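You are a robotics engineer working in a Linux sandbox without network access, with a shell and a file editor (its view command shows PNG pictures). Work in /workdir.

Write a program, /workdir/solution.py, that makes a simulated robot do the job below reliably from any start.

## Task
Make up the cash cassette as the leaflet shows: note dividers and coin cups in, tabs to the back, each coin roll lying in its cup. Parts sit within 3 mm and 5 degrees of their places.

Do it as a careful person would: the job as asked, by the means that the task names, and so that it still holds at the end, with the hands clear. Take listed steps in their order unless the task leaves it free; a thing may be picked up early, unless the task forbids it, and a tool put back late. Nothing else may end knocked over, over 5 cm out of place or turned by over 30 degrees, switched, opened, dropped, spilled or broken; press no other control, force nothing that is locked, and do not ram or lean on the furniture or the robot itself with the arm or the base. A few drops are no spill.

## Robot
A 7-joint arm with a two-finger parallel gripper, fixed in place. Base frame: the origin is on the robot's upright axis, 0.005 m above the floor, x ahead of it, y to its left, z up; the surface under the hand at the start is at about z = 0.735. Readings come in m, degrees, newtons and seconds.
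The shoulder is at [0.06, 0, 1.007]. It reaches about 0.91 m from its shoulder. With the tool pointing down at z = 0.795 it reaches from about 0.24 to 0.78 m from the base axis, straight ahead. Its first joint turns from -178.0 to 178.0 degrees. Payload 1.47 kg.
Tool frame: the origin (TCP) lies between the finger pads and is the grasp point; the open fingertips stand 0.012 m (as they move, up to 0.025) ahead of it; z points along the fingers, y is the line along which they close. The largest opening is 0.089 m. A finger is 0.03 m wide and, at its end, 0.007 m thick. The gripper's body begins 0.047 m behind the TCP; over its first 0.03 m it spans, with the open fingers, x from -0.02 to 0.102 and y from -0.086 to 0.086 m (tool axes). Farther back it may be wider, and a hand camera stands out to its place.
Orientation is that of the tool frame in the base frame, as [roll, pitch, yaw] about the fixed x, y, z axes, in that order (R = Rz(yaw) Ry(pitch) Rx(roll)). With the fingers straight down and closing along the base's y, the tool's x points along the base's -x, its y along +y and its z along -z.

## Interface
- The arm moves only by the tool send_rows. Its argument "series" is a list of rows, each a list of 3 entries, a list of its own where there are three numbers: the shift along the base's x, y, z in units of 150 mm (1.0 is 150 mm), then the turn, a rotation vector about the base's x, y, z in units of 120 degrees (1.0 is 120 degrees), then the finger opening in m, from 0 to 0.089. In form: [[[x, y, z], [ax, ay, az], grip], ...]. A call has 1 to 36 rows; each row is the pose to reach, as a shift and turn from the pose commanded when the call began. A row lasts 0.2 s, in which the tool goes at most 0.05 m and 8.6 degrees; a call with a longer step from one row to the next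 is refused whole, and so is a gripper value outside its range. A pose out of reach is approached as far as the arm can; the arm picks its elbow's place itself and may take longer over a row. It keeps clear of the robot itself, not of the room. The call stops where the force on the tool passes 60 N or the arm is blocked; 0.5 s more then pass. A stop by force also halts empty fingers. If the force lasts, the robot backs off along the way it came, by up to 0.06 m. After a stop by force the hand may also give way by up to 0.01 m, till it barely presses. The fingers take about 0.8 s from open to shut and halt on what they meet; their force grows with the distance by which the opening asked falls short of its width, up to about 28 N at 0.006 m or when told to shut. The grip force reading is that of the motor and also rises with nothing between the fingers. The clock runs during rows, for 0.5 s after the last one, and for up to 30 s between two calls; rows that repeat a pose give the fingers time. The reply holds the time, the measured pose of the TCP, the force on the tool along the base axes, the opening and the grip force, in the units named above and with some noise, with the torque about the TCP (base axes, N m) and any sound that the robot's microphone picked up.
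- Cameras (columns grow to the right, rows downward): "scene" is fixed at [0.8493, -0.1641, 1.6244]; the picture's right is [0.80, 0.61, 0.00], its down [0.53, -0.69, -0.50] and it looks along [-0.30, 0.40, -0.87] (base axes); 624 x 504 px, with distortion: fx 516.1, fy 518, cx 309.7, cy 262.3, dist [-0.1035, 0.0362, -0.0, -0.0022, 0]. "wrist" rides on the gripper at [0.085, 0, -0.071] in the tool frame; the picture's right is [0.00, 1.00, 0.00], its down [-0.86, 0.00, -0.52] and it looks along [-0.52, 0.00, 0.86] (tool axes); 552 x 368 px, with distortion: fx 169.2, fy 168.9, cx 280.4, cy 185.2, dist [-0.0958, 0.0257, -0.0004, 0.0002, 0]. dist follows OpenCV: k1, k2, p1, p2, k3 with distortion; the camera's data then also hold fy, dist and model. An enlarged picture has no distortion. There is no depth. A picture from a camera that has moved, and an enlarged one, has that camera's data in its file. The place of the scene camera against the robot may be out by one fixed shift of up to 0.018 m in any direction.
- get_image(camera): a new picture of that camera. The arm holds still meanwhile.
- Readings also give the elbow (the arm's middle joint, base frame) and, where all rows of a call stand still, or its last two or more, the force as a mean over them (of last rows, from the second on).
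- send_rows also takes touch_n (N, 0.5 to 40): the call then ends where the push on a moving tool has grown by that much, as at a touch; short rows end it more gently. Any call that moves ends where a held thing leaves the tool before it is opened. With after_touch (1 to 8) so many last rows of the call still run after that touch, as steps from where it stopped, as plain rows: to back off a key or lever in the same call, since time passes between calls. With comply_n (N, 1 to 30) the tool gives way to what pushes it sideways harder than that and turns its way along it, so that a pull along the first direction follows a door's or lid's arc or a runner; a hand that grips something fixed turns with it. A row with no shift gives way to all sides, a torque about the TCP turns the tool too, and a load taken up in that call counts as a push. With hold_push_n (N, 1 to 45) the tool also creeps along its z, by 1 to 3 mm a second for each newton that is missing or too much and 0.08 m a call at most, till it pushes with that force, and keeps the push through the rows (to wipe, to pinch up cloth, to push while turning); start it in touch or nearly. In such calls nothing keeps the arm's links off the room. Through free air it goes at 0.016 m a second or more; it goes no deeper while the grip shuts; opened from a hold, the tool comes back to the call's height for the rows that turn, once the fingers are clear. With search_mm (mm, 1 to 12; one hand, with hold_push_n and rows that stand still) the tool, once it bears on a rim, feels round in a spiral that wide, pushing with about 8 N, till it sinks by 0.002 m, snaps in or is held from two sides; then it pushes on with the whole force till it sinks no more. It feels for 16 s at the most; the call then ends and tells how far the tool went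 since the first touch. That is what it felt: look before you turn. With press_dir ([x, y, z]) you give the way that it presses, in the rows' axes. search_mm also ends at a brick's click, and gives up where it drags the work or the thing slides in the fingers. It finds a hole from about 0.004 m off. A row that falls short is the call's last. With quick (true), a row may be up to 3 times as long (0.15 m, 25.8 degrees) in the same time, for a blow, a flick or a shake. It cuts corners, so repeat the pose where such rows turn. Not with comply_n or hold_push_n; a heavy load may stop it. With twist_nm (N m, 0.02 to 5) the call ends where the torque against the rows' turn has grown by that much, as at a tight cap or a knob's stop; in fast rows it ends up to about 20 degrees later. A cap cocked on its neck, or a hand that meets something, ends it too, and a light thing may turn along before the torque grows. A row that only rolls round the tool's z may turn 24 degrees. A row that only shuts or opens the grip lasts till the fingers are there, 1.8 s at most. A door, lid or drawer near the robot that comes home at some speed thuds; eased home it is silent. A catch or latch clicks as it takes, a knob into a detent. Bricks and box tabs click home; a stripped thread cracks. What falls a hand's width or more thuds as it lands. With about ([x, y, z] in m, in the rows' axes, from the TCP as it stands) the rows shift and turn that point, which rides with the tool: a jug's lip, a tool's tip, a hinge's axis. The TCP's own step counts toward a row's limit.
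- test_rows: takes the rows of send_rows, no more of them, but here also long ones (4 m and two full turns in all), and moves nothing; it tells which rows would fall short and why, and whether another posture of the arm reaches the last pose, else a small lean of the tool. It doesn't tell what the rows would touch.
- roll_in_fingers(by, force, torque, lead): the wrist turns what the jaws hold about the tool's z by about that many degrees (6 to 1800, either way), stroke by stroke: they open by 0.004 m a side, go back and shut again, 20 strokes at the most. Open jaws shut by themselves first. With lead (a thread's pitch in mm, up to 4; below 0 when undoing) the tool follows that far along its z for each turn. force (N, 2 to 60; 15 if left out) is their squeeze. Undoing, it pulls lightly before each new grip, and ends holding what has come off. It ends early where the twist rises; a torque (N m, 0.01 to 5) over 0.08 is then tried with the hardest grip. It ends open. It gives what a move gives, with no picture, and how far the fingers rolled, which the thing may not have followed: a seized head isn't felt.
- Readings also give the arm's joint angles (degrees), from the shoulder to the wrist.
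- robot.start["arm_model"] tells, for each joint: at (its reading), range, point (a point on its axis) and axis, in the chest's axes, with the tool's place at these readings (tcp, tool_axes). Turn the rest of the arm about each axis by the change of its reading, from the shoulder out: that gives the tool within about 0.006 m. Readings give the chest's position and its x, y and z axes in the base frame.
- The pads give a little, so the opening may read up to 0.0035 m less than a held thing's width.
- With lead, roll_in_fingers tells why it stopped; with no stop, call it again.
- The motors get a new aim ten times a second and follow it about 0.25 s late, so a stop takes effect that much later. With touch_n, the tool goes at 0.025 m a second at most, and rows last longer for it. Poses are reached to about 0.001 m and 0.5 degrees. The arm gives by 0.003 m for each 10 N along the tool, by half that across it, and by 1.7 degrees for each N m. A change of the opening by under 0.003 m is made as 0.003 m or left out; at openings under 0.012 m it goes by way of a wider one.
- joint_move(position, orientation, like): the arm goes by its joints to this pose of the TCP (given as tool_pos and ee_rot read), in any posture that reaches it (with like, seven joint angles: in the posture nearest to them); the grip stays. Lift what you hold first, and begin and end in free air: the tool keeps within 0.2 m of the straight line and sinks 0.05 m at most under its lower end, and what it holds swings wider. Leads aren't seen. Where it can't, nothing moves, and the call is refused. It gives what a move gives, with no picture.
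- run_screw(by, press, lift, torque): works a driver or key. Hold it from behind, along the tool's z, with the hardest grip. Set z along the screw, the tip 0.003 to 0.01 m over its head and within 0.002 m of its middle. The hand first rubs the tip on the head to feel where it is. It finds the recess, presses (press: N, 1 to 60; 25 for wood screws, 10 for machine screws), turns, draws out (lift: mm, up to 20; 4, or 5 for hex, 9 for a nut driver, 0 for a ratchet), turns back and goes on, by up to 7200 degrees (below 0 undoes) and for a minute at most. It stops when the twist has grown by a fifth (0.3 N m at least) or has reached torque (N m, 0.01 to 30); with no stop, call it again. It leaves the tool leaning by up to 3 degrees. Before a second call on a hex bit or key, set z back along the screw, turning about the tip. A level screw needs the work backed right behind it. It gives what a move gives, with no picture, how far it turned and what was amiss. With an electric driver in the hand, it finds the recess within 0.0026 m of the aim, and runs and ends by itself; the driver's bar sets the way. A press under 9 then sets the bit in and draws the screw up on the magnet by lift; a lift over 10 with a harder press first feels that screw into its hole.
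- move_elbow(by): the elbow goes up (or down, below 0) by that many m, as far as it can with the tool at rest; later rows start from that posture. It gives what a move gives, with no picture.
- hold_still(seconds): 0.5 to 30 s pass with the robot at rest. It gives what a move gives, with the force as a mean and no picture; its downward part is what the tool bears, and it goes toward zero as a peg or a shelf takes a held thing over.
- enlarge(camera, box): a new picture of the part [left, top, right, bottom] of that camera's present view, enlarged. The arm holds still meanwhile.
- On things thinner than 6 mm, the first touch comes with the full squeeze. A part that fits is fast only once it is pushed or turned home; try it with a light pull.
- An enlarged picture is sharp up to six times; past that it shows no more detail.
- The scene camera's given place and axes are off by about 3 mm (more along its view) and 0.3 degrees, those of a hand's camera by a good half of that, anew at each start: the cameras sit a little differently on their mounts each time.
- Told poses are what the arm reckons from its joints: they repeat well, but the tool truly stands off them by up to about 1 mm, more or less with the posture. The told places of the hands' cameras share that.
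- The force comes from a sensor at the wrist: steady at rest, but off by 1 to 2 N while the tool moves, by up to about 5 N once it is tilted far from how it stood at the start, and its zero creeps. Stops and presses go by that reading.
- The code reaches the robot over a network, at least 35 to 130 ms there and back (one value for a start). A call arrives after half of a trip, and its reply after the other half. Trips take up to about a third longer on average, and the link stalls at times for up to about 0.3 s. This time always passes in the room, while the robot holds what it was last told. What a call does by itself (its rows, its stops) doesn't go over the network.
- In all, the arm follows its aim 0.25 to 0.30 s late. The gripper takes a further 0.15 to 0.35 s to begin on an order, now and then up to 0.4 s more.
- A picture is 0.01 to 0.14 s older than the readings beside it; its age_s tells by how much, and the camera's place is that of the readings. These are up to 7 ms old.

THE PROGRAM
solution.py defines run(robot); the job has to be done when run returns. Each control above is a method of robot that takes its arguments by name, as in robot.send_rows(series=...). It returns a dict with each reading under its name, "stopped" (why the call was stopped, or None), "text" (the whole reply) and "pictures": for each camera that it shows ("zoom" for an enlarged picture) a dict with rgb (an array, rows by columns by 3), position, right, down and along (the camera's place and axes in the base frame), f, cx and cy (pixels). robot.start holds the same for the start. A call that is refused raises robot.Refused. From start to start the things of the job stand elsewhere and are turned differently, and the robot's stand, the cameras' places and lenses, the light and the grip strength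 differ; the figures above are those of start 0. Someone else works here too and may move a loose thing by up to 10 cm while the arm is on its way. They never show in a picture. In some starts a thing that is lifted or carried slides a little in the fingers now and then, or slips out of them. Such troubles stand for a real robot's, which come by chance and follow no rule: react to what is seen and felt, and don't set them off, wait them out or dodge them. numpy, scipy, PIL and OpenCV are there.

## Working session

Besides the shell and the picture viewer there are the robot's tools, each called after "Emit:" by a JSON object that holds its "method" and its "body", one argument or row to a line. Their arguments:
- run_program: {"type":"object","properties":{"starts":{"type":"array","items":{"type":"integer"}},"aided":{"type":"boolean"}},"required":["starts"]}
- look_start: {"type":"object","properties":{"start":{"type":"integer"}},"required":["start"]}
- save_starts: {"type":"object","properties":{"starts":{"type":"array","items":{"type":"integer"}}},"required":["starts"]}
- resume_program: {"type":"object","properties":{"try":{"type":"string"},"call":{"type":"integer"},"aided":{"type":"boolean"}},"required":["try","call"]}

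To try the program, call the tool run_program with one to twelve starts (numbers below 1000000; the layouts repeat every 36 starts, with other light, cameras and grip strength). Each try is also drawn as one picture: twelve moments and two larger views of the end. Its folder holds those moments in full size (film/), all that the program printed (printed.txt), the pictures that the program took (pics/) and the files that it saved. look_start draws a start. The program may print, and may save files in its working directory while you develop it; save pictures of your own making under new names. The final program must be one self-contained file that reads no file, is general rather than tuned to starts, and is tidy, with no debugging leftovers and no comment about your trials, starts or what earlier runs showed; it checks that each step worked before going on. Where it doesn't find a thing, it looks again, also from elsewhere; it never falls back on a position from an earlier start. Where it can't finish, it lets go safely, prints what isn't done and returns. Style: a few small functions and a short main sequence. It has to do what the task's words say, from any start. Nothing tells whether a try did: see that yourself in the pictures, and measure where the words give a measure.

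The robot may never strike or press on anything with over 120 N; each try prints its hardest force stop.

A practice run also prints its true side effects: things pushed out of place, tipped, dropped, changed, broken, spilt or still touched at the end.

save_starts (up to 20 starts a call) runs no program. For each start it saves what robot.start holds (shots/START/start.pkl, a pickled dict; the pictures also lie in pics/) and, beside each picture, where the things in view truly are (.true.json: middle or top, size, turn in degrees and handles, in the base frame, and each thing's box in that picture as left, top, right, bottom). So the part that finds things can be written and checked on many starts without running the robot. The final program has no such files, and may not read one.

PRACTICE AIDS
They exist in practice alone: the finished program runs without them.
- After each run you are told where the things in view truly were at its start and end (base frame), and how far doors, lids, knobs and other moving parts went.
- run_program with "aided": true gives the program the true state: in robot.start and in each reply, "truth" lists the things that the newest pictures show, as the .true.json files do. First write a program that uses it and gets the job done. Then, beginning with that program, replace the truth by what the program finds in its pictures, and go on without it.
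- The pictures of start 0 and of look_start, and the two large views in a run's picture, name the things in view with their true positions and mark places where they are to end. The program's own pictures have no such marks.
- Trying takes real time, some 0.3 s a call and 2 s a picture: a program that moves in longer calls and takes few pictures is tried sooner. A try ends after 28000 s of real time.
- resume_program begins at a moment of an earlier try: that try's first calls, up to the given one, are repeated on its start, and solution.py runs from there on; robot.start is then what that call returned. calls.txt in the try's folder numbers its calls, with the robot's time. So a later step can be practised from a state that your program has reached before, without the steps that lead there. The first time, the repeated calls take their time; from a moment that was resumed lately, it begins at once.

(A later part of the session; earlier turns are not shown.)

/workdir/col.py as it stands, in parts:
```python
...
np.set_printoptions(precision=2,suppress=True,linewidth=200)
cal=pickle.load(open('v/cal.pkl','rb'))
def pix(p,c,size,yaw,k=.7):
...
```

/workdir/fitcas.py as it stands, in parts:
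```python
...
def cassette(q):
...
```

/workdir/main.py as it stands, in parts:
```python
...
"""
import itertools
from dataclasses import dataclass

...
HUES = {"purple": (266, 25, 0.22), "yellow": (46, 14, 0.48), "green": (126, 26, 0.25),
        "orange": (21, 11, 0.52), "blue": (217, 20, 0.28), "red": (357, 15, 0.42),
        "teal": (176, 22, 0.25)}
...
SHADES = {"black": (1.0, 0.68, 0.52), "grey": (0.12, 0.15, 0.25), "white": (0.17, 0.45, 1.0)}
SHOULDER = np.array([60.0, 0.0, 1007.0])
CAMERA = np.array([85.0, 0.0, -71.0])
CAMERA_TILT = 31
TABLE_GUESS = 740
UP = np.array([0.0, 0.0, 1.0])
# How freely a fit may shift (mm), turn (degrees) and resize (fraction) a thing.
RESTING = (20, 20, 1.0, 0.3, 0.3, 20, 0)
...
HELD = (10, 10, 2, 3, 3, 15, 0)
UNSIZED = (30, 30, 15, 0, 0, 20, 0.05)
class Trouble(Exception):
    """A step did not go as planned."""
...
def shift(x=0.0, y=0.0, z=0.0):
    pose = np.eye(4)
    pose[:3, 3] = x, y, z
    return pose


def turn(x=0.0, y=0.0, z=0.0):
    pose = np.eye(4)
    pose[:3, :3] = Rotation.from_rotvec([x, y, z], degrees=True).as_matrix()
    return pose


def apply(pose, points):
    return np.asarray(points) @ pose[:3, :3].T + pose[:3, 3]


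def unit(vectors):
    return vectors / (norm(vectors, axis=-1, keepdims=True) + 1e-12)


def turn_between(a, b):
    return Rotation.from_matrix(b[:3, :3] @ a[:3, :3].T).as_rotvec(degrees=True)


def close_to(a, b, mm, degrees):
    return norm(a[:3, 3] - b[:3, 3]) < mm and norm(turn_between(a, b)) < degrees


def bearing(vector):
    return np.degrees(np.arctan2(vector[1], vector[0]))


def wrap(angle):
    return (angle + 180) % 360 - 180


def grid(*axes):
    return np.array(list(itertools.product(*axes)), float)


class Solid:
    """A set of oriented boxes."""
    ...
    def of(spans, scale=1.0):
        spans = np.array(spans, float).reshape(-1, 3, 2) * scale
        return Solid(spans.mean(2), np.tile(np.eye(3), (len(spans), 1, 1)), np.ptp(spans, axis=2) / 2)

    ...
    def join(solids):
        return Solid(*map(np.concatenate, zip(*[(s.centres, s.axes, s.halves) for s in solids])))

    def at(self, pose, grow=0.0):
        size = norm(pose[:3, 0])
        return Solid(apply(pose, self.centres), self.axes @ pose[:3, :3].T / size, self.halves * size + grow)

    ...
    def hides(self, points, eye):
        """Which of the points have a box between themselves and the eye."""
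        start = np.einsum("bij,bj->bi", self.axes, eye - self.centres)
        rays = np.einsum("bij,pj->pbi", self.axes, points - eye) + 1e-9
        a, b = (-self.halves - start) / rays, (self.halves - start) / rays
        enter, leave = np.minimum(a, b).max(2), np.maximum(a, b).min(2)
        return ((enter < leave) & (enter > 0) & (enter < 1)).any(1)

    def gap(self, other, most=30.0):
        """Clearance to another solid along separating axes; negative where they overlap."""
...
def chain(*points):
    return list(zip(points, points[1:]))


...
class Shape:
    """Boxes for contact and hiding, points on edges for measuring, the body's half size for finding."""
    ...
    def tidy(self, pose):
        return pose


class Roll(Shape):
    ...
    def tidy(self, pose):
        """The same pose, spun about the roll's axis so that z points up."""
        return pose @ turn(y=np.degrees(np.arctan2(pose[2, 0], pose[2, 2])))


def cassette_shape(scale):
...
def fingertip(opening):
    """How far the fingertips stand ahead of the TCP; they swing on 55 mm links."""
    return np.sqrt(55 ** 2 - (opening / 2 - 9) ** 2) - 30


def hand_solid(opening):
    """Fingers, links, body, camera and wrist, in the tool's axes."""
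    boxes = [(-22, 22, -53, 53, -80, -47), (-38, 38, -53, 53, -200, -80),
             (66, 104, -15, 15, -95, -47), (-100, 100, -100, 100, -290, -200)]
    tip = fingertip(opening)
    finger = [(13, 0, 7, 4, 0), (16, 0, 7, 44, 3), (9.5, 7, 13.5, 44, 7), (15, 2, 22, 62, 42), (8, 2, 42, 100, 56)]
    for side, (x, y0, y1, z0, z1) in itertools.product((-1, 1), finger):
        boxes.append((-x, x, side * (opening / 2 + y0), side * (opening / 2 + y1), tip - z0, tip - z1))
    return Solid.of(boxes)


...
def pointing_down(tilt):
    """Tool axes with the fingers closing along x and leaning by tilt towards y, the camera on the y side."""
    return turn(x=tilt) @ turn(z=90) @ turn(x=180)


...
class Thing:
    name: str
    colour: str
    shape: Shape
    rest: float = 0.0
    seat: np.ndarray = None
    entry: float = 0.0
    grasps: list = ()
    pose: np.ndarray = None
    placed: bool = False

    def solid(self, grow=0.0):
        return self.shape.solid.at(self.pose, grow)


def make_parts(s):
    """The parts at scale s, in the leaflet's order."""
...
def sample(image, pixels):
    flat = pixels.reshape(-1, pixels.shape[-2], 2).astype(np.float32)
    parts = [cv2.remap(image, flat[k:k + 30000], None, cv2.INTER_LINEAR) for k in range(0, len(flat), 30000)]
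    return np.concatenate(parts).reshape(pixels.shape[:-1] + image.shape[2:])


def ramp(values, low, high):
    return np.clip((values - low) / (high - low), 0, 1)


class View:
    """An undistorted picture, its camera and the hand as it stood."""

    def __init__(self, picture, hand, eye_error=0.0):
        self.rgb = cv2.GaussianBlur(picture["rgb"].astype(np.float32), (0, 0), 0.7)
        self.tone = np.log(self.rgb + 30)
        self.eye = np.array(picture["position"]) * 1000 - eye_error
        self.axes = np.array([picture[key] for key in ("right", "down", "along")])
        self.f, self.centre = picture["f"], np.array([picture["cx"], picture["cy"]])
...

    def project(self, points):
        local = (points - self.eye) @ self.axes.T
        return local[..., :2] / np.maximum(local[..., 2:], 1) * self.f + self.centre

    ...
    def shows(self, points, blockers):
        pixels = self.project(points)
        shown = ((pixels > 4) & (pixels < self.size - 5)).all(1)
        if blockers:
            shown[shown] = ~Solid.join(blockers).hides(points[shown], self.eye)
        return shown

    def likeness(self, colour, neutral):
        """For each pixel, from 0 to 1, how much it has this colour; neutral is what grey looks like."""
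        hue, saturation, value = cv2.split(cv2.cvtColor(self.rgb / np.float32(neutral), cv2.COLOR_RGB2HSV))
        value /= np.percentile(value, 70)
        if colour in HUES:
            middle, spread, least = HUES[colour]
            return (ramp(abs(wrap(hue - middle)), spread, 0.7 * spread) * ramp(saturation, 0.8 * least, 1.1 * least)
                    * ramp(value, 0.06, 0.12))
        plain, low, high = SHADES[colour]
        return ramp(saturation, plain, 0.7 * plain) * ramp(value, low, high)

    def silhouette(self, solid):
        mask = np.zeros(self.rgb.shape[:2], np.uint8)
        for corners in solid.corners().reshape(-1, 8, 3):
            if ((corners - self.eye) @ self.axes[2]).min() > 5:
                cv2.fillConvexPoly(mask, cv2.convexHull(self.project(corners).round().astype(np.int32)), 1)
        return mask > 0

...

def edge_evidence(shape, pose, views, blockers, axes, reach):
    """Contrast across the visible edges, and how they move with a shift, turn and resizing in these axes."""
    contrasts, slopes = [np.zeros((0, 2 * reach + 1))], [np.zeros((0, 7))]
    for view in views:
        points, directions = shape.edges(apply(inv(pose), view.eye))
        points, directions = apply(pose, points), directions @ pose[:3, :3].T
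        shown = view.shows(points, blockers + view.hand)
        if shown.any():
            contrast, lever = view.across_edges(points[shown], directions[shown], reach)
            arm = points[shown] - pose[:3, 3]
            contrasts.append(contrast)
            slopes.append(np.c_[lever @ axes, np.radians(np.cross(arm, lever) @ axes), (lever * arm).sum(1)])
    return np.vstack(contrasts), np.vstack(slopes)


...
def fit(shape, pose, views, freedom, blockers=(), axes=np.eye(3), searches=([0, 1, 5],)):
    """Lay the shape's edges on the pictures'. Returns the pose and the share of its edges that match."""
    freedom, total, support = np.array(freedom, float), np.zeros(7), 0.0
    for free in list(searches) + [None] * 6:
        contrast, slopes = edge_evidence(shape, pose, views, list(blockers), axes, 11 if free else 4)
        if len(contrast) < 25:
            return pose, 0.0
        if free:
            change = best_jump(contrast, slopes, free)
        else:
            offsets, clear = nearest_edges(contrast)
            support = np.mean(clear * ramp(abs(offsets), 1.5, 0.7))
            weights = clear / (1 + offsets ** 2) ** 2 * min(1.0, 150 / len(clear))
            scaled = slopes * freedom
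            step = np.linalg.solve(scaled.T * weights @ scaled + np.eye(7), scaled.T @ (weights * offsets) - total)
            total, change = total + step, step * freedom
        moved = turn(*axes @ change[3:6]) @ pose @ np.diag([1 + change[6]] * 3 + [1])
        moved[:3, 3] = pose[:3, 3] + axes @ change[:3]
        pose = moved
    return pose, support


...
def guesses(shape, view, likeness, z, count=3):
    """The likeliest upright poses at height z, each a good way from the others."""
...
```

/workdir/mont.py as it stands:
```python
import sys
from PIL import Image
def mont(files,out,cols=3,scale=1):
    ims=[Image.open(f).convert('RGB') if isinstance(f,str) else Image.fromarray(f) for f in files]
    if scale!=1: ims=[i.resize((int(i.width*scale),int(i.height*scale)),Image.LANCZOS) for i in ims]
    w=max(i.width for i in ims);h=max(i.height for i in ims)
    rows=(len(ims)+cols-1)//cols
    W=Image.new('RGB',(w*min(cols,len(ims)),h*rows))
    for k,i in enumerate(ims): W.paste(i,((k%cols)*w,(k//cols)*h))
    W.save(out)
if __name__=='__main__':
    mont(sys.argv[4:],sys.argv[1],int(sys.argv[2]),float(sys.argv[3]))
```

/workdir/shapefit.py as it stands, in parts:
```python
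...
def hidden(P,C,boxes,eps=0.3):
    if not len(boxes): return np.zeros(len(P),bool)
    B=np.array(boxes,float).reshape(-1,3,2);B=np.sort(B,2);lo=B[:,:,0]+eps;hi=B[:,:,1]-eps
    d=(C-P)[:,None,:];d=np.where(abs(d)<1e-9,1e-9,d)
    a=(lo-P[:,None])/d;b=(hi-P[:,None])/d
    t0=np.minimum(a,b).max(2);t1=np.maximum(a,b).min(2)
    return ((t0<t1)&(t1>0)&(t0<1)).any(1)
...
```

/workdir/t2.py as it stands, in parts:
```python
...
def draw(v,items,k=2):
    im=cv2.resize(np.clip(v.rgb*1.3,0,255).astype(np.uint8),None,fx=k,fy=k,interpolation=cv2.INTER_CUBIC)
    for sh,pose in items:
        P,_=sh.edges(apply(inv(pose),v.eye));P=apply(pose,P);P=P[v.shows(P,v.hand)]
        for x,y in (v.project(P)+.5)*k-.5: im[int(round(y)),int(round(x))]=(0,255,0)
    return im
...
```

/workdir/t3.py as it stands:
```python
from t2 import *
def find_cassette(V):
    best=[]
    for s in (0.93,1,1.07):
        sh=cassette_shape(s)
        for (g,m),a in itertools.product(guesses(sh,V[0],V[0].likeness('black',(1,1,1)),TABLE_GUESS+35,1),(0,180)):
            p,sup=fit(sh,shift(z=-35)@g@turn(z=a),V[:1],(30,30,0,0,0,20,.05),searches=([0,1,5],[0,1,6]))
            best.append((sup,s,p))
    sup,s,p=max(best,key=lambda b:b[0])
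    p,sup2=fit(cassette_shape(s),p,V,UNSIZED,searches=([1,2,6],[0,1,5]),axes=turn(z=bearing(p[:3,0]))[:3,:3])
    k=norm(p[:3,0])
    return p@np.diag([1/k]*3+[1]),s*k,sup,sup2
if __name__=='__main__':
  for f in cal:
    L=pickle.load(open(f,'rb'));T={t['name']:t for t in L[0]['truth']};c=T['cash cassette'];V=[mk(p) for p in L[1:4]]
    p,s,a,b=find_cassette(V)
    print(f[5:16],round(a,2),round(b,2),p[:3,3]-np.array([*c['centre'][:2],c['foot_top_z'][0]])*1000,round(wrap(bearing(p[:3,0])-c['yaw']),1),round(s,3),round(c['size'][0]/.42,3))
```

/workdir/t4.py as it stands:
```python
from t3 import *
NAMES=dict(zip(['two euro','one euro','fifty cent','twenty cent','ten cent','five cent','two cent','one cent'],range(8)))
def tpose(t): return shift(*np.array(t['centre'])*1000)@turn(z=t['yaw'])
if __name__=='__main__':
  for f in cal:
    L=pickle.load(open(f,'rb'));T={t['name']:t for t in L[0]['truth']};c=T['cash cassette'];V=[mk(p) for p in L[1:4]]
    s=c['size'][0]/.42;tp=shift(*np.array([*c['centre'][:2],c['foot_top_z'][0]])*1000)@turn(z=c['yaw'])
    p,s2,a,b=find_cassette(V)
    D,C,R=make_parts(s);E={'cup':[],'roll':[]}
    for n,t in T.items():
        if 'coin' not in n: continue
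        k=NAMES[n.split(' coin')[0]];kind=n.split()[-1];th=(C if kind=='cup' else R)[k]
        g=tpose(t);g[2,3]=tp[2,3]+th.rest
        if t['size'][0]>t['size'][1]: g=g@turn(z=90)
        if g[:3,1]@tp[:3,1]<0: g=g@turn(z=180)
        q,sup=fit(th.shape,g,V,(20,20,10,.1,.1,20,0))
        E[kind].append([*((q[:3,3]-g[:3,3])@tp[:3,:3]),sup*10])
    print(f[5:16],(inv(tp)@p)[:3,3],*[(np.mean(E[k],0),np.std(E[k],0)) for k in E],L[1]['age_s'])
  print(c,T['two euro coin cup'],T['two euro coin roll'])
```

```bash
cd /workdir && cat > t5.py <<'EOF'
from t4 import *
for f in cal:
    L=pickle.load(open(f,'rb'));T={t['name']:t for t in L[0]['truth']};c=T['cash cassette']
    s=c['size'][0]/.42;tp=shift(*np.array([*c['centre'][:2],c['foot_top_z'][0]])*1000)@turn(z=c['yaw'])
    sh=cassette_shape(s);out=[]
    for k in (1,4,6,7,8):
        p,sup=fit(sh,tp,[mk(L[k])],(20,20,10,0,0,10,0),searches=([0,1,5],[0,1,2]));out+=[(inv(tp)@p)[:3,3],round(sup,2)]
    print(f[5:16],*out)
    print('     ',[ (L[k]['position']-L[k]['tool_p'])@L[k]['tool_R']*1000 for k in (0,1,7)], [t['centre'] for k in (0,8) for t in L[k]['truth'] if t['name']=='cash cassette'])
EOF
python3 t5.py | sed 's/array//g'
```

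```text
007_start37 [-2.   2.2 -0.4] 0.96 [-1.9  1.4 -0.4] 0.92 [-1.9  1.6 -0.5] 0.98 [-1.1 -1.2 -0.2] 0.98 [ 0.2  1.6 -0.8] 0.99
      [([ 86. ,  -0.1, -70.5]), ([ 86. ,  -0.1, -70.5]), ([ 86. ,  -0.2, -70.5])] [[0.591, 0.381, 0.771], [0.591, 0.381, 0.771]]
007_start39 [-0.4  2.7  4.3] 0.97 [-0.4  1.5  5.3] 0.88 [-1.5  2.1  5.1] 0.97 [-3.1  0.7  5.2] 0.96 [2.7 0.  4.7] 0.98
      [([ 86.4,  -0. , -70.1]), ([ 86.4,  -0. , -70.1]), ([ 86.3,   0.2, -70.7])] [[0.576, 0.336, 0.775], [0.576, 0.336, 0.775]]
007_start40 [ 1.4  1.1 -1.5] 0.91 [ 1.3  1.1 -0.4] 0.91 [ 1.8  0.3 -0.5] 0.97 [-0.3  1.8 -0.3] 0.96 [ 0.8 -2.3 -1.2] 0.99
      [([ 86.4,  -0.2, -70.2]), ([ 86.4,  -0.2, -70.2]), ([ 86.4,  -0.3, -70.4])] [[0.602, 0.313, 0.759], [0.602, 0.313, 0.759]]
007_start41 [-0.3  2.2 -1. ] 0.94 [ 0.6  1.  -0.9] 0.92 [ 0.7  1.4 -0.9] 0.99 [-1.6  0.8 -1.3] 0.97 [ 0.4 -1.  -1.5] 0.99
      [([ 86.3,  -0. , -70.3]), ([ 86.3,  -0.1, -70.3]), ([ 85.9,   0.2, -70.5])] [[0.612, 0.371, 0.764], [0.612, 0.371, 0.764]]
007_start42 [-0.3  3.4 -1.6] 0.94 [ 0.4  3.3 -0.8] 0.91 [-1.1  3.5 -1. ] 0.98 [-2.9  1.  -1.9] 0.98 [ 2.7 -1.6 -1.9] 0.98
      [([ 86.5,   0. , -70.2]), ([ 86.5,  -0.1, -70.2]), ([ 86.2,  -0.1, -70.7])] [[0.589, 0.358, 0.771], [0.589, 0.358, 0.771]]
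007_start45 [ 1.1  5.1 -1.5] 0.98 [ 0.4  3.1 -1.8] 0.9 [ 1.4  3.7 -1.1] 0.98 [-3.   1.4 -1.7] 0.97 [ 1.6 -0.3 -2.8] 0.99
      [([ 86.5,   0. , -70.5]), ([ 86.6,   0. , -70.6]), ([ 86.3,  -0.4, -70.4])] [[0.553, 0.389, 0.777], [0.553, 0.389, 0.777]]
007_start49 [-4.1  4.7 -1.5] 0.92 [-4.   4.  -1.6] 0.9 [-4.4  4.1 -2.1] 0.98 [-3.6 -1.9 -2.8] 0.97 [-0.   3.8 -3.2] 0.97
      [([ 86.5,  -0.1, -70.5]), ([ 86.5,  -0.2, -70.5]), ([ 86.6,  -0. , -70.3])] [[0.643, 0.211, 0.762], [0.643, 0.211, 0.762]]
007_start54 [-2.7  2.7  2.3] 0.93 [-1.1  1.   2.5] 0.89 [-2.2  1.6  2.3] 0.97 [-2.3 -0.7  0.8] 0.97 [1.6 0.9 1.4] 0.97
      [([ 86.5,  -0.2, -70.2]), ([ 86.6,  -0.2, -70.3]), ([ 86.3,   0.3, -70.3])] [[0.479, 0.479, 0.758], [0.479, 0.479, 0.758]]
007_start62 [ 0.7  3.7 -2.4] 0.93 [ 0.2  1.9 -2. ] 0.89 [ 0.7  2.7 -2.1] 0.97 [-2.2  0.7 -2.7] 0.97 [ 1.3 -0.7 -3.3] 0.97
      [([ 86.6,  -0. , -70.6]), ([ 86.6,  -0. , -70.6]), ([ 86.8,   0. , -70.2])] [[0.644, 0.216, 0.776], [0.644, 0.216, 0.776]]
007_start65 [-2.6  4.8  4.6] 0.95 [-1.4  3.8  5.1] 0.84 [-1.6  3.9  4.7] 0.95 [-4.7 -2.   2.8] 0.98 [5.2 2.7 4.1] 0.97
      [([ 86.4,  -0.2, -70.3]), ([ 86.4,  -0.2, -70.3]), ([ 87. ,  -0.5, -70.3])] [[0.483, 0.488, 0.765], [0.483, 0.488, 0.765]]
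```

```bash
cd /workdir && cat > t6.py <<'EOF'
from t4 import *
def finger_shape(opening):
    tip, edges = fingertip(opening), []
    for side in (-1, 1):
        pad, back, plate = side * (opening / 2 + np.array([0.3, 7, 13.4]))
        edges += [((15.8, back, tip - 4), (15.8, back, tip - 16)), ((15.2, pad, tip - 1.5), (15.2, back, tip - 1.5)),
                  ((12, pad, tip), (-12, pad, tip)), ((-15.8, pad, tip - 4), (-15.8, pad, tip - 30)),
                  ((9, plate, tip - 15), (9, plate, tip - 37))]
    return Shape([], edges, (0, 0, 0), 1.0, spacing=0.8)
ref={37:(-1.4,.65,-.5),39:(.35,2.9,5.1),40:(2.05,.55,-.5),41:(.9,1,-.9),42:(1.3,2.8,-1),45:(.85,2.3,-1.3),49:(-2.85,1.8,-2),54:(-.8,1.95,2.3),62:(.7,1.75,-2.1),65:(-2.35,4.95,4.7)}
ims=[]
for f in cal:
    L=pickle.load(open(f,'rb'));out=[];r=np.array(ref[int(f[14:16])])
    for k in (5,4,1,2):
        p=L[k];T=np.eye(4);T[:3,:3]=p['tool_R'];T[:3,3]=p['tool_p']*1000
        v=View(p,[]);sh=finger_shape(p['grip']*1000)
        q,sup=fit(sh,T,[v],(5,5,5,0,0,0,0),axes=v.axes.T,searches=([0,1,2],)*3)
        out+=[v.axes@(q[:3,3]-T[:3,3])*[1,-1,-1]-r,round(sup,2)]
        if k in(5,1) and f[14:16] in('39','65'): ims.append(draw(v,[(sh,q)],2) if k==5 else draw(v,[(sh,q)],4)[-744:,550:550+1104])
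    print(f[5:16],r,*out,L[5]['grip'],L[1]['grip'])
mont(ims,'v/a.png',2,.8)
EOF
python3 t6.py | sed 's/array//g'
```

```text
007_start37 [-1.4  0.7 -0.5] [-0.   0.5  0.5] 0.97 [-0.1  0.4  0.6] 0.98 [ 0.2 -0.8  0.8] 0.83 [ 0.1 -0.4  1.1] 0.81 0.0399 0.0889
007_start39 [0.3 2.9 5.1] [-0.2 -2.   0.2] 0.97 [-0.1 -2.1  0.2] 0.97 [-0.1 -2.5 -0.2] 0.86 [-0.3 -3.   0. ] 0.79 0.0395 0.0889
007_start40 [ 2.   0.6 -0.5] [-1.  -0.2  1.6] 0.99 [-1.  -0.8  2.1] 0.94 [-0.5 -1.1  1.9] 0.75 [-0.3 -1.5  2.2] 0.74 0.04 0.0888
007_start41 [ 0.9  1.  -0.9] [0.4 0.2 0.4] 0.99 [0.4 0.1 0.6] 0.99 [ 0.2 -0.3  1.3] 0.87 [ 0.2 -0.3  1.1] 0.85 0.0403 0.0888
007_start42 [ 1.3  2.8 -1. ] [0.2 0.2 1.1] 0.99 [-0.   0.2  1.1] 0.99 [-0.1 -0.   1.4] 0.9 [-0.3 -0.5  1.8] 0.92 0.0403 0.0888
007_start45 [ 0.8  2.3 -1.3] [-0.   0.1  0. ] 0.97 [-0.   0.2  0.2] 0.94 [ 0.5 -0.3  1.6] 0.82 [ 0.3 -0.2  1. ] 0.82 0.04 0.0888
007_start49 [-2.9  1.8 -2. ] [-0.3  1.2 -0.2] 0.98 [-0.3  1.2 -0. ] 0.98 [0.1 0.6 0.2] 0.85 [0.4 0.6 0. ] 0.86 0.0396 0.0888
007_start54 [-0.8  1.9  2.3] [ 0.7 -1.4  0.3] 0.99 [ 0.5 -1.2  0.4] 0.99 [ 0.6 -1.5  0.8] 0.85 [ 0.2 -2.2  0.6] 0.88 0.0396 0.0888
007_start62 [ 0.7  1.8 -2.1] [0.7 0.  1.2] 0.92 [ 0.7 -0.1  1.2] 0.93 [ 0.8 -1.   1.6] 0.73 [ 0.5 -1.   1.4] 0.72 0.04 0.0888
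007_start65 [-2.4  5.   4.7] [ 1.3 -1.9  0.1] 0.98 [ 1.2 -1.8  0.4] 0.97 [ 1.2 -2.5  1. ] 0.77 [ 1.4 -2.7  1.2] 0.77 0.04 0.0888
```

View /workdir/v/a.png

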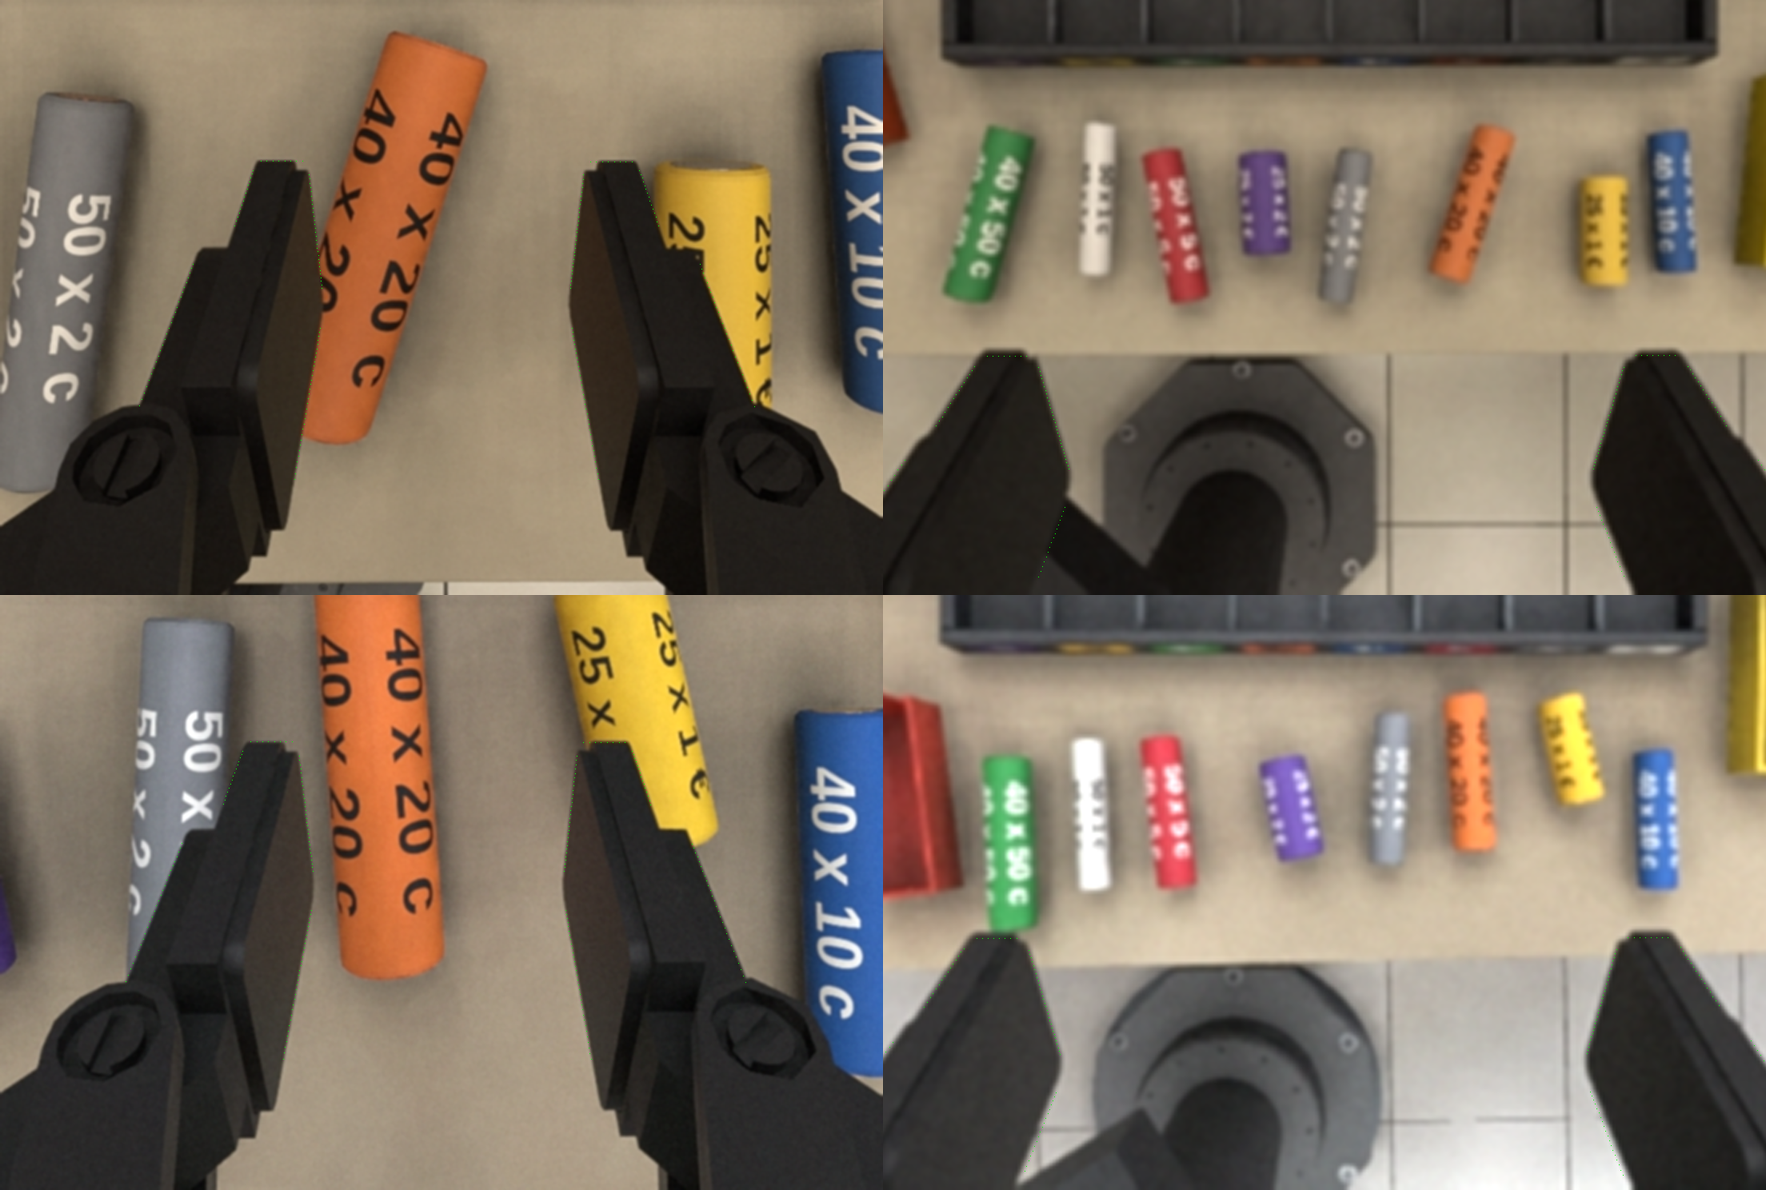

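```bash
cd /workdir && cp main.py main_v0.py && python3 - <<'EOF'
s=open('main.py').read()
s=s.replace('''CAMERA = np.array([85.0, 0.0, -71.0])
CAMERA_TILT = 31
TABLE_GUESS = 740
UP = np.array([0.0, 0.0, 1.0])
''','''CAMERA_TILT = 31
WIDE, NEAR = [80, 0, 480, 266], [115, 90, 445, 310]
TABLE_GUESS = 740
''')
s=s.replace('''def hand_solid(opening):
    """Fingers, links, body, camera and wrist, in the tool's axes."""
    boxes = [(-22, 22, -53, 53, -80, -47), (-38, 38, -53, 53, -200, -80),
             (66, 104, -15, 15, -95, -47), (-100, 100, -100, 100, -290, -200)]
''','''def finger_shape(opening):
    """The fingers' outline as the hand camera sees it, in the tool's axes."""
    tip, edges = fingertip(opening), []
    for side in (-1, 1):
        pad, back, plate = side * (opening / 2 + np.array([0.3, 7, 13.4]))
        edges += [((15.8, back, tip - 4), (15.8, back, tip - 16)), ((15.2, pad, tip - 1.5), (15.2, back, tip - 1.5)),
                  ((12, pad, tip), (-12, pad, tip)), ((-15.8, pad, tip - 4), (-15.8, pad, tip - 30)),
                  ((9, plate, tip - 15), (9, plate, tip - 37))]
    return Shape([], edges, (0, 0, 0), 1.0, spacing=0.8)


@functools.cache
def hand_solid(opening):
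    """Fingers, links, body, camera and wrist, in the tool's axes."""
    boxes = [(-22, 22, -53, 53, -80, -47), (-38, 38, -53, 53, -200, -80),
             (66, 104, -15, 15, -95, -47), (-100, 100, -100, 100, -290, -200)]
''')
s=s.replace("import itertools\n","import functools\nimport itertools\n")
s=s.replace('''    placed: bool = False
''','')
i=s.index('class View:');j=s.index('    def project(self')
s=s[:i]+'''def camera_pose(picture):
    pose = shift(*np.array(picture["position"]) * 1000)
    pose[:3, :3] = Rotation.from_matrix(np.c_[picture["right"], picture["down"], picture["along"]]).as_matrix()
    return pose


class View:
    """An undistorted picture, its camera, and the hand as it stood; neutral is what grey looks like."""

    def __init__(self, picture, camera, hand, neutral):
        self.rgb = cv2.GaussianBlur(picture["rgb"].astype(np.float32), (0, 0), 0.7)
        self.tone = np.log(self.rgb + 30)
        self.hsv = cv2.cvtColor(self.rgb / np.float32(neutral), cv2.COLOR_RGB2HSV)
        self.hsv[..., 2] /= np.percentile(self.hsv[..., 2], 70)
        self.eye, self.axes = camera[:3, 3], camera[:3, :3].T
        self.f, self.centre = picture["f"], np.array([picture["cx"], picture["cy"]])
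        self.size, self.hand = np.array(self.rgb.shape[1::-1]), hand

'''+s[j:]
i=s.index('    def likeness(self');j=s.index('        if colour in HUES')
s=s[:i]+'''    def likeness(self, colour):
        """For each pixel, from 0 to 1, how much it has this colour."""
        hue, saturation, value = cv2.split(self.hsv)
'''+s[j:]
s=s.replace('''        if blockers:
            shown[shown] = ~Solid.join(blockers).hides(points[shown], self.eye)
''','''        shown[shown] = ~Solid.join([self.hand, *blockers]).hides(points[shown], self.eye)
''')
s=s.replace("view.shows(points, blockers + view.hand)","view.shows(points, blockers)")
s=s.replace("views, list(blockers), axes","views, blockers, axes")
s=s.replace('''        start = np.einsum("bij,bj->bi", self.axes, eye - self.centres)
        rays = np.einsum("bij,pj->pbi", self.axes, points - eye) + 1e-9
        a, b = (-self.halves - start) / rays, (self.halves - start) / rays
        enter, leave = np.minimum(a, b).max(2), np.maximum(a, b).min(2)
        return ((enter < leave) & (enter > 0) & (enter < 1)).any(1)
''','''        away = self.centres - eye
        p, k = np.nonzero((away ** 2).sum(1) - (unit(points - eye) @ away.T) ** 2 < (self.halves ** 2).sum(1))
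        middles = np.einsum("kij,kj->ki", self.axes, away)[k]
        rays = np.einsum("kij,kj->ki", self.axes[k], points[p] - eye) + 1e-9
        a, b = (middles - self.halves[k]) / rays, (middles + self.halves[k]) / rays
        enter, leave = np.minimum(a, b).max(1), np.maximum(a, b).min(1)
        return np.bincount(p[(enter < leave) & (enter > 0) & (enter < 1)], minlength=len(points)) > 0
''')
s+='''

# ---------------------------------------------------------------- the arm

def heading(tool):
    """The tool's turn about the vertical, from the one that has the camera on the far side."""
    return wrap(bearing(tool[:3, 1]) - bearing(tool[:3, 3] - SHOULDER) + 90)


def in_reach(tool):
    along = tool[:3, 2]
    flange = tool[:3, 3] - 247 * along - SHOULDER
    wrist = norm(flange - 76 * unit(flange - (flange @ along) * along))
    return 230 < wrist < 638 and abs(heading(tool)) < 135 and along[2] < -0.5


def between(a, b, step=40):
    """Poses on the straight way from a to b, turning the way round that keeps the wrist in its range."""
    places = [pose[:3, 3] for pose in (a, b)]
    spin = heading(b) - heading(a) + wrap(bearing(places[1] - SHOULDER) - bearing(places[0] - SHOULDER))
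    lean = turn_between(a, turn(z=-spin) @ b)
    count = int(max(norm(places[1] - places[0]) / step, (abs(spin) + norm(lean)) / 7.5)) + 1
    return [shift(*places[0] + t * (places[1] - places[0])) @ turn(z=t * spin) @ turn(*t * lean) @ shift(*-places[0]) @ a
            for t in np.arange(1, count + 1) / count]


class Arm:
    """Moves the hand and takes pictures with its camera."""

    def __init__(self, robot):
        self.robot, self.correction, self.neutral = robot, np.eye(4), np.ones(3)
        self.read(robot.start)
        self.aim, self.opening = self.pose, min(self.width, 89)
        self.mount = inv(self.pose) @ camera_pose(robot.start["pictures"]["wrist"])

    def read(self, reply):
        self.pose = shift(*np.array(reply["tool_pos"]) * 1000)
        self.pose[:3, :3] = Rotation.from_euler("xyz", reply["ee_rot"], degrees=True).as_matrix()
        self.width, self.joints = reply["gripper_width"] * 1000, reply["joint angles"]

    def follow(self, poses, **options):
        """Go through the poses; False if the arm was stopped on the way."""
        for first in range(0, len(poses), 20):
            rows = [[((pose[:3, 3] - self.aim[:3, 3]) / 150).tolist(), (turn_between(self.aim, pose) / 120).tolist(),
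                     self.opening / 1000] for pose in poses[first:first + 20]]
            reply = self.robot.send_rows(series=rows, **options)
            self.read(reply)
            if reply["stopped"] or "out of reach" in reply["text"]:
                self.aim = self.pose
                return False
            self.aim = poses[first + len(rows) - 1]
        return True

    def move(self, *goals):
        way = [pose for a, b in chain(self.aim, *goals) for pose in between(a, b) + [b]]
        if not self.follow(way) or not close_to(self.pose, goals[-1], 5, 3):
            raise Trouble("the arm did not get where it was sent")

    def creep(self, goal, step=5):
        """Go slowly and stop at a touch; returns how far from the goal it ended."""
        self.follow(between(self.aim, goal, step), touch_n=8)
        return norm(self.aim[:3, 3] - goal[:3, 3])

    def grip(self, opening):
        self.opening = opening
        self.follow([self.aim])

    def swing_to(self, tool):
        """Go by the joints, to the posture with the elbow up and the wrist in the middle of its range."""
        angles = Rotation.from_matrix(tool[:3, :3]).as_euler("xyz", degrees=True)
        self.read(self.robot.joint_move(position=(tool[:3, 3] / 1000).tolist(), orientation=angles.tolist(),
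                                        like=[bearing(tool[:3, 3] - SHOULDER), -20, 0, 130, 0, 40, 0]))
        self.aim = tool if close_to(self.pose, tool, 2, 1) else self.pose

    def looking_down(self, eye):
        """The tool's pose that has the camera at this pose's origin, with its y axis up in the picture."""
        return eye @ pointing_down(CAMERA_TILT) @ shift(*-self.mount[:3, 3])

    def picture(self, box):
        picture = self.robot.enlarge(camera="wrist", box=box)["pictures"]["zoom"]
        self.pose = camera_pose(picture) @ inv(self.mount)
        hand = hand_solid(round(self.width)).at(self.pose, 0.5)
        return View(picture, camera_pose(picture) @ self.correction, hand, self.neutral)

    def look_from(self, eye, box=WIDE):
        self.move(self.looking_down(eye))
        return self.picture(box)

    def calibrate(self, eyes):
        """Correct the camera's place on the hand by where it sees the fingers."""
        self.opening = 40
        for eye in eyes:
            view = self.look_from(eye, NEAR)
            view.hand = Solid.of([])
            seen, support = fit(finger_shape(self.width), self.pose, [view], (5, 5, 5, 0, 0, 0, 0),
                                axes=view.axes.T, searches=([0, 1, 2],) * 3)
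            if support > 0.8:
                self.correction = self.correction @ shift(*view.axes @ (self.pose - seen)[:3, 3])
                return
        raise Trouble("the hand camera does not show the fingers clearly")


# ---------------------------------------------------------------- the desk

def spot_cassette(view):
    """The cassette's rough pose, with its scale in it, or None."""
    tries = [(None, 0.7)]
    for scale in (0.93, 1.0, 1.07):
        shape = cassette_shape(scale)
        for (guess, _), side in itertools.product(guesses(shape, view, view.likeness("black"), TABLE_GUESS + 35, 1),
                                                  (0, 180)):
            pose, support = fit(shape, shift(z=-35) @ guess @ turn(z=side), [view], (30, 30, 0, 0, 0, 20, 0.05),
                                searches=([0, 1, 5], [0, 1, 6]))
            tries.append((pose @ np.diag([scale] * 3 + [1]), support))
    return max(tries, key=lambda t: t[1])[0]


def seek_cassette(arm):
    """Look down where the scene camera is aimed, then to either side of that."""
    scene = camera_pose(arm.robot.start["pictures"]["scene"])
    middle = bearing(scene[:3, 3] + scene[:3, 2] * (TABLE_GUESS - scene[2, 3]) / scene[2, 2])
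    for aside in (0, 25, -25, 55, -55):
        arm.swing_to(arm.looking_down(turn(z=middle + aside - 90) @ shift(0, 480, TABLE_GUESS + 420)))
        pose = spot_cassette(arm.picture(WIDE))
        if pose is not None:
            return pose
    raise Trouble("the cassette is not in sight")


def unscaled(pose):
    return pose @ np.diag([1 / norm(pose[:3, 0])] * 3 + [1])


class Desk:
    """Where the things are. A thing whose pose is None has to be looked for."""

    def __init__(self, arm):
        self.arm, rough = arm, seek_cassette(arm)
        self.middle = unscaled(rough)
        arm.calibrate([self.middle @ shift(x, -90, 240) for x in (0, -150, 150)])
        views = self.overview()
        pose, _ = fit(cassette_shape(1.0), rough, views, UNSIZED, axes=self.middle[:3, :3],
                      searches=([1, 2, 6], [0, 1, 5]))
        self.scale, self.middle, self.table = norm(pose[:3, 0]), unscaled(pose), pose[2, 3]
        self.cassette = Thing("cassette", "black", cassette_shape(self.scale), pose=self.middle)
        arm.neutral = np.median(views[1].rgb[views[1].silhouette(self.cassette.solid())], axis=0)
        for view in views:
            view.balance(arm.neutral)
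        self.dividers, self.cups, self.rolls = make_parts(self.scale)
        self.parts = self.dividers + self.cups + self.rolls
        self.find_missing(views)
        stands = sorted((d.pose for d in self.dividers if d.pose is not None), key=lambda p: norm(p[:2, 3]))
        for divider, stand in itertools.zip_longest(self.dividers, stands):
            divider.pose = stand
        leaflet = Solid.of([(-260, 260, 0, 30, 0, 350)]).at(self.middle @ shift(y=100 * self.scale) @ turn(x=-18))
        self.fixed = [leaflet, Solid.of([(-900, 900, -400, 600, -50, -3)]).at(self.middle)]
        self.fixed += [Solid.of([(-15, 15, -50, 50, -39, -23)], self.scale).at(stand) for stand in stands]

    def overview(self):
        return [self.arm.look_from(self.middle @ shift(x, -150, 380)) for x in (-290, 0, 310)]

    def solids(self, but=None, grow=0.0):
        return [t.solid(grow) for t in [self.cassette] + self.parts if t is not but and t.pose is not None]

    def obstacles(self, but=None):
        return Solid.join(self.fixed + self.solids(but))

    def match(self, thing, pose, views, freedom=RESTING, **options):
        """Fit a thing from this pose; returns its pose and how well its edges and colour agree, or None if hidden."""
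        blockers = self.solids(thing, 0.7)
        body = grid(*[np.linspace(-0.8, 0.8, 7)] * 2, (0.6,)) * thing.shape.half + [0, 0, 30 * (thing is self.cassette)]
        if max(view.shows(apply(pose, body), blockers).mean() for view in views) < (0.1 if thing is self.cassette else 0.6):
            return pose, None
        pose, support = fit(thing.shape, pose, views, freedom, blockers, **options)
        body = apply(pose, body)
        fill = np.concatenate([sample(view.likeness(thing.colour), view.project(body))[view.shows(body, blockers)]
                               for view in views] + [[0]]).mean()
        return thing.shape.tidy(pose), support * (1 if thing is self.cassette else ramp(fill, 0.15, 0.4))

    def track(self, views):
        """Refine the poses of the things in view, and forget those of things that are gone."""
        for thing in [self.cassette] + self.parts:
            if thing.pose is not None and thing is not self.held:
                pose, score = self.match(thing, thing.pose, views)
                if score is not None:
                    thing.pose = pose if score > 0.45 else None

    def find(self, part, views):
        alike = [t.solid(2) for t in [self.cassette] + self.parts if t.pose is not None
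                 and (t.colour == part.colour or t.colour in SHADES and part.colour in SHADES)]
        found, best = [], (None, 0.45)
        for view in views:
            likeness = view.likeness(part.colour) * ~view.silhouette(Solid.join([view.hand] + alike))
            found += guesses(part.shape, view, likeness, self.table + part.rest)
        for guess, _ in sorted(found, key=lambda f: -f[1])[:6]:
            for side in (0, 180):
                pose, score = self.match(part, guess @ turn(z=side), views, searches=([0, 1, 5],) * 2)
                best = max(best, (pose, score or 0), key=lambda b: b[1])
            if best[1] > 0.65:
                break
        return best[0]

    def find_missing(self, views):
        for part in self.dividers + self.cups[::-1] + self.rolls[::-1]:
            if part.pose is None:
                part.pose = self.find(part, views)

    def survey(self):
        self.arm.move(shift(z=max(0, self.table + 200 - self.arm.aim[2, 3])) @ self.arm.aim)
        self.arm.opening = 89
        views = self.overview()
        self.track(views)
        self.find_missing(views)

    def complete(self):
        return all(thing.pose is not None for thing in [self.cassette] + self.parts)

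    def seats(self, part):
        return [self.cassette.pose @ part.seat @ turn(z=side) for side in ((0,) if part in self.cups else (0, 180))]

    def seated(self, part):
        return part.pose is not None and any(close_to(part.pose, seat, 3 if part not in self.rolls else 8, 5) for seat in self.seats(part))

    held = None


# ---------------------------------------------------------------- planning

@dataclass
class Plan:
    grasp: Grasp
    opening: float
    goal: np.ndarray
    drop: float
    cost: float


def release_opening(grasp):
    return max(12.5, grasp.width + 5)


def least_lift(solids, obstacles, margin, heights):
    """The first of the heights at which all the solids clear the obstacles, or None."""
    moving = Solid.join(solids)
    return next((h for h in heights if moving.at(shift(z=h)).gap(obstacles, margin + 1) >= margin), None)


def plan_move(desk, part, goals):
    """The grasp with the most room both where the part is and at one of the goals."""
    best, everything, others = None, desk.obstacles(), desk.obstacles(but=part)
    for grasp, goal in itertools.product(sorted(part.grasps, key=lambda g: g.cost), goals):
        if best and grasp.cost >= best.cost:
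            break
        start, end = part.pose @ grasp.tool, goal @ grasp.tool
        if not (in_reach(start) and in_reach(end)):
            continue
        openings = [max(12.5, grasp.width + extra) for extra in (4, 6, 9, 12, 16)]
        room, opening = max((hand_solid(o).at(start).gap(everything, 6), o) for o in openings)
        drop = least_lift([hand_solid(release_opening(grasp)).at(end)], others, 2, np.arange(0.5, 19))
        if room > -2 and drop is not None:
            cost = grasp.cost + (6 - room) ** 2 / 5 + drop / 5
            if not best or cost < best.cost:
                best = Plan(grasp, opening, goal, drop, cost)
    if not best:
        raise Trouble("there is no room to grasp it")
    return best


def at_height(pose, z):
    return shift(z=z - pose[2, 3]) @ pose


def travel(arm, desk, stops, load=None):
    """Go up, over everything by way of the stops, and stay above the last one."""
    moving = Solid.join([hand_solid(arm.opening)] + ([load] if load else []))
    level = [at_height(pose, desk.table) for pose in (arm.aim, *stops)]
    swept = [moving.at(pose) for a, b in chain(*level) for pose in [a] + between(a, b, 20)]
    height = desk.table + (least_lift(swept, desk.obstacles(desk.held), 12, range(30 if load else 115, 250, 5)) or 250)
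    way = [at_height(pose, height) for pose in level]
    arm.move(*way[int(arm.aim[2, 3] > height):])


# ---------------------------------------------------------------- the job

def check_hold(arm, grasp):
    if not grasp.width - min(3.5, 0.6 * grasp.width) < arm.width < grasp.width + 3:
        raise Trouble("it is not between the fingers")


def pick(arm, desk, part, plan):
    arm.opening = plan.opening
    travel(arm, desk, [part.pose @ plan.grasp.tool])
    desk.track([arm.picture(NEAR)])
    if not desk.complete():
        raise Trouble("something has been moved")
    tool = part.pose @ plan.grasp.tool
    if arm.creep(shift(z=40) @ tool) or arm.creep(tool) > 3:
        raise Trouble("the fingers met something on the way down")
    arm.grip(0)
    check_hold(arm, plan.grasp)
    desk.held = part


def place(arm, desk, part, plan):
    held, goal = inv(plan.grasp.tool), inv(desk.cassette.pose) @ plan.goal
    stops = [plan.goal @ plan.grasp.tool]
    if part in desk.rolls:
        stops.insert(0, shift(*-115 * desk.cassette.pose[:3, 1]) @ stops[0])
    travel(arm, desk, stops, part.shape.solid.at(held))
    above = arm.aim
    for _ in range(4):
        check_hold(arm, plan.grasp)
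        view = arm.picture(NEAR)
        part.pose, support = fit(part.shape, arm.pose @ held, [view], HELD, axes=(arm.pose @ held)[:3, :3])
        part.pose = part.shape.tidy(part.pose)
        held = inv(arm.pose) @ part.pose
        desk.track([view])
        tool = desk.cassette.pose @ goal @ inv(held)
        arm.move(at_height(tool, above[2, 3]))
        if arm.creep(shift(z=plan.drop) @ tool) < 3:
            break
        arm.move(at_height(arm.aim, above[2, 3]))
    else:
        raise Trouble("it does not go in")
    arm.grip(release_opening(plan.grasp))
    desk.held, part.pose = None, desk.cassette.pose @ goal
    arm.move(at_height(arm.aim, desk.table + 125))
    desk.track([arm.picture(NEAR)])


def install(arm, desk, part):
    for _ in range(4):
        try:
            if not desk.complete():
                desk.survey()
            if desk.seated(part):
                return
            if part.pose is None:
                raise Trouble("it is not in sight")
            plan = plan_move(desk, part, desk.seats(part))
            pick(arm, desk, part, plan)
            place(arm, desk, part, plan)
        except Trouble as trouble:
            print(f"{part.name}: {trouble}")
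            arm.grip(max(arm.opening, arm.width + 8, 12.5))
            if desk.held:
                desk.held, part.pose = None, None


def run(robot):
    arm = Arm(robot)
    desk = Desk(arm)
    for part in desk.parts:
        install(arm, desk, part)
    desk.survey()
    print("Not done:", [part.name for part in desk.parts if not desk.seated(part)])
'''
s=s.replace('''        self.hsv = cv2.cvtColor(self.rgb / np.float32(neutral), cv2.COLOR_RGB2HSV)
        self.hsv[..., 2] /= np.percentile(self.hsv[..., 2], 70)
''','''        self.balance(neutral)
''').replace('''    def project(self, points):''','''    def balance(self, neutral):
        self.hsv = cv2.cvtColor(self.rgb / np.float32(neutral), cv2.COLOR_RGB2HSV)
        self.hsv[..., 2] /= np.percentile(self.hsv[..., 2], 70)

    def project(self, points):''')
open('main.py','w').write(s)
EOF
cat > t2.py <<'EOF'
from main import *
import main,dev,pickle,time,sys
from mont import mont
np.set_printoptions(precision=1,suppress=True,linewidth=220)
cal=pickle.load(open('v/cal.pkl','rb'))
NAMES=dict(zip(['two euro','one euro','fifty cent','twenty cent','ten cent','five cent','two cent','one cent'],range(8)))
def toolof(p):
    T=np.eye(4);T[:3,:3]=p['tool_R'];T[:3,3]=p['tool_p']*1000;return T
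def mk(p,corr=np.eye(4)):
    return View(p,camera_pose(p)@corr,hand_solid(round(p['grip']*1000)).at(toolof(p),.5),np.ones(3))
def draw(v,items,k=2,blockers=()):
    im=cv2.resize(np.clip(v.rgb*1.3,0,255).astype(np.uint8),None,fx=k,fy=k,interpolation=cv2.INTER_CUBIC)
    for sh,pose in items:
        if pose is None: continue
        P,_=sh.edges(apply(inv(pose),v.eye));P=apply(pose,P);P=P[v.shows(P,[s.solid.at(q) for s,q in items if s is not sh and q is not None])]
        for x,y in (v.project(P)+.5)*k-.5: im[int(round(y)):int(round(y))+2,int(round(x)):int(round(x))+2]=(0,255,0)
    return im
class FakeArm:
    neutral=np.ones(3)
    def calibrate(s,e): pass
def desk_of(f):
    L=pickle.load(open(f,'rb'))
    v=mk(L[4]);v.hand=Solid.of([]);T=toolof(L[4])
    seen,sup=fit(finger_shape(L[4]['grip']*1000),T,[v],(5,5,5,0,0,0,0),axes=v.axes.T,searches=([0,1,2],)*3)
    corr=shift(*v.axes@(T-seen)[:3,3])
    main.seek_cassette=lambda arm:spot_cassette(mk(L[1]))
    V=[mk(L[k],corr) for k in(2,1,3)]
    Desk.overview=lambda s:V
    return Desk(FakeArm()),L,V,corr
if __name__=='__main__':
  for f in cal:
    t=time.time();d,L,V,corr=desk_of(f);t=time.time()-t
    T={t['name']:t for t in L[0]['truth']};c=T['cash cassette']
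    E=[]
    for n,x in T.items():
        if 'coin' not in n: continue
        th=(d.cups if n.endswith('cup') else d.rolls)[NAMES[n.split(' coin')[0]]]
        if th.pose is not None:
            e=norm(th.pose[:2,3]-np.array(x['centre'][:2])*1000);E.append(e)
            if e>4 or (n.endswith('cup') and th.pose[:3,1]@d.middle[:3,1]<0): print('   BAD',n,round(e))
    print(f[5:16],round(t,1),'z',round(d.table-c['foot_top_z'][0]*1000,1),'err',np.round(np.median(E),1),'scores',*[ '--' if p.pose is None else round(d.match(p,p.pose,V)[1]*100) for p in d.parts])
    if len(sys.argv)>1 and sys.argv[1] in f: mont([draw(v,[(p.shape,p.pose) for p in d.parts]) for v in V],'v/a.png',2,.8)
EOF
python3 t2.py start39
```

```text
   BAD twenty cent coin cup 2
007_start37 9.6 z -0.5 err 1.2 scores 88 78 81 69 77 68 68 78 70 78 83 93 98 80 89 82 85 76 70
   BAD one euro coin cup 4
   BAD two cent coin cup 152
007_start39 14.0 z -1.1 err 2.5 scores 90 82 83 72 63 72 67 78 -- 86 -- 95 94 77 93 86 88 68 76
   BAD twenty cent coin cup 3
   BAD one cent coin cup 4
007_start40 10.0 z -1.7 err 2.2 scores 71 75 65 70 65 62 67 69 63 70 65 89 88 81 91 78 79 73 78
   BAD twenty cent coin cup 5
   BAD twenty cent coin roll 4
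   BAD ten cent coin cup 4
   BAD five cent coin cup 3
   BAD two cent coin cup 4
   BAD two cent coin roll 22
   BAD one cent coin cup 339
007_start41 10.0 z -4.7 err 3.5 scores 77 72 71 76 64 71 58 73 71 65 51 76 89 75 70 79 89 68 75
   BAD one euro coin cup 3
   BAD twenty cent coin cup 2
   BAD two cent coin cup 171
007_start42 10.0 z -1.3 err 2.2 scores 90 87 78 71 77 78 67 76 63 79 -- 96 95 76 97 89 88 80 83
   BAD one euro coin cup 3
   BAD one cent coin cup 273
007_start45 10.2 z 0.5 err 1.7 scores 89 79 80 75 74 66 64 68 66 80 47 90 95 83 96 80 86 75 94
   BAD one euro coin cup 3
   BAD one cent coin cup 578
007_start49 9.0 z -1.3 err 2.4 scores 81 75 75 77 65 76 70 70 70 73 46 97 97 81 95 90 91 71 68
   BAD one cent coin cup 280
007_start54 10.1 z -0.9 err 3.0 scores 85 82 78 79 76 68 74 78 71 74 46 97 81 79 94 85 91 72 78
   BAD one euro coin cup 5
   BAD one cent coin cup 6
007_start62 11.8 z -0.8 err 2.4 scores 70 62 66 64 72 60 63 63 66 67 66 91 86 77 95 74 81 69 71
   BAD twenty cent coin cup 3
007_start65 9.2 z -0.2 err 2.4 scores 83 76 76 71 83 69 64 72 65 73 80 91 95 77 95 84 87 74 77
```

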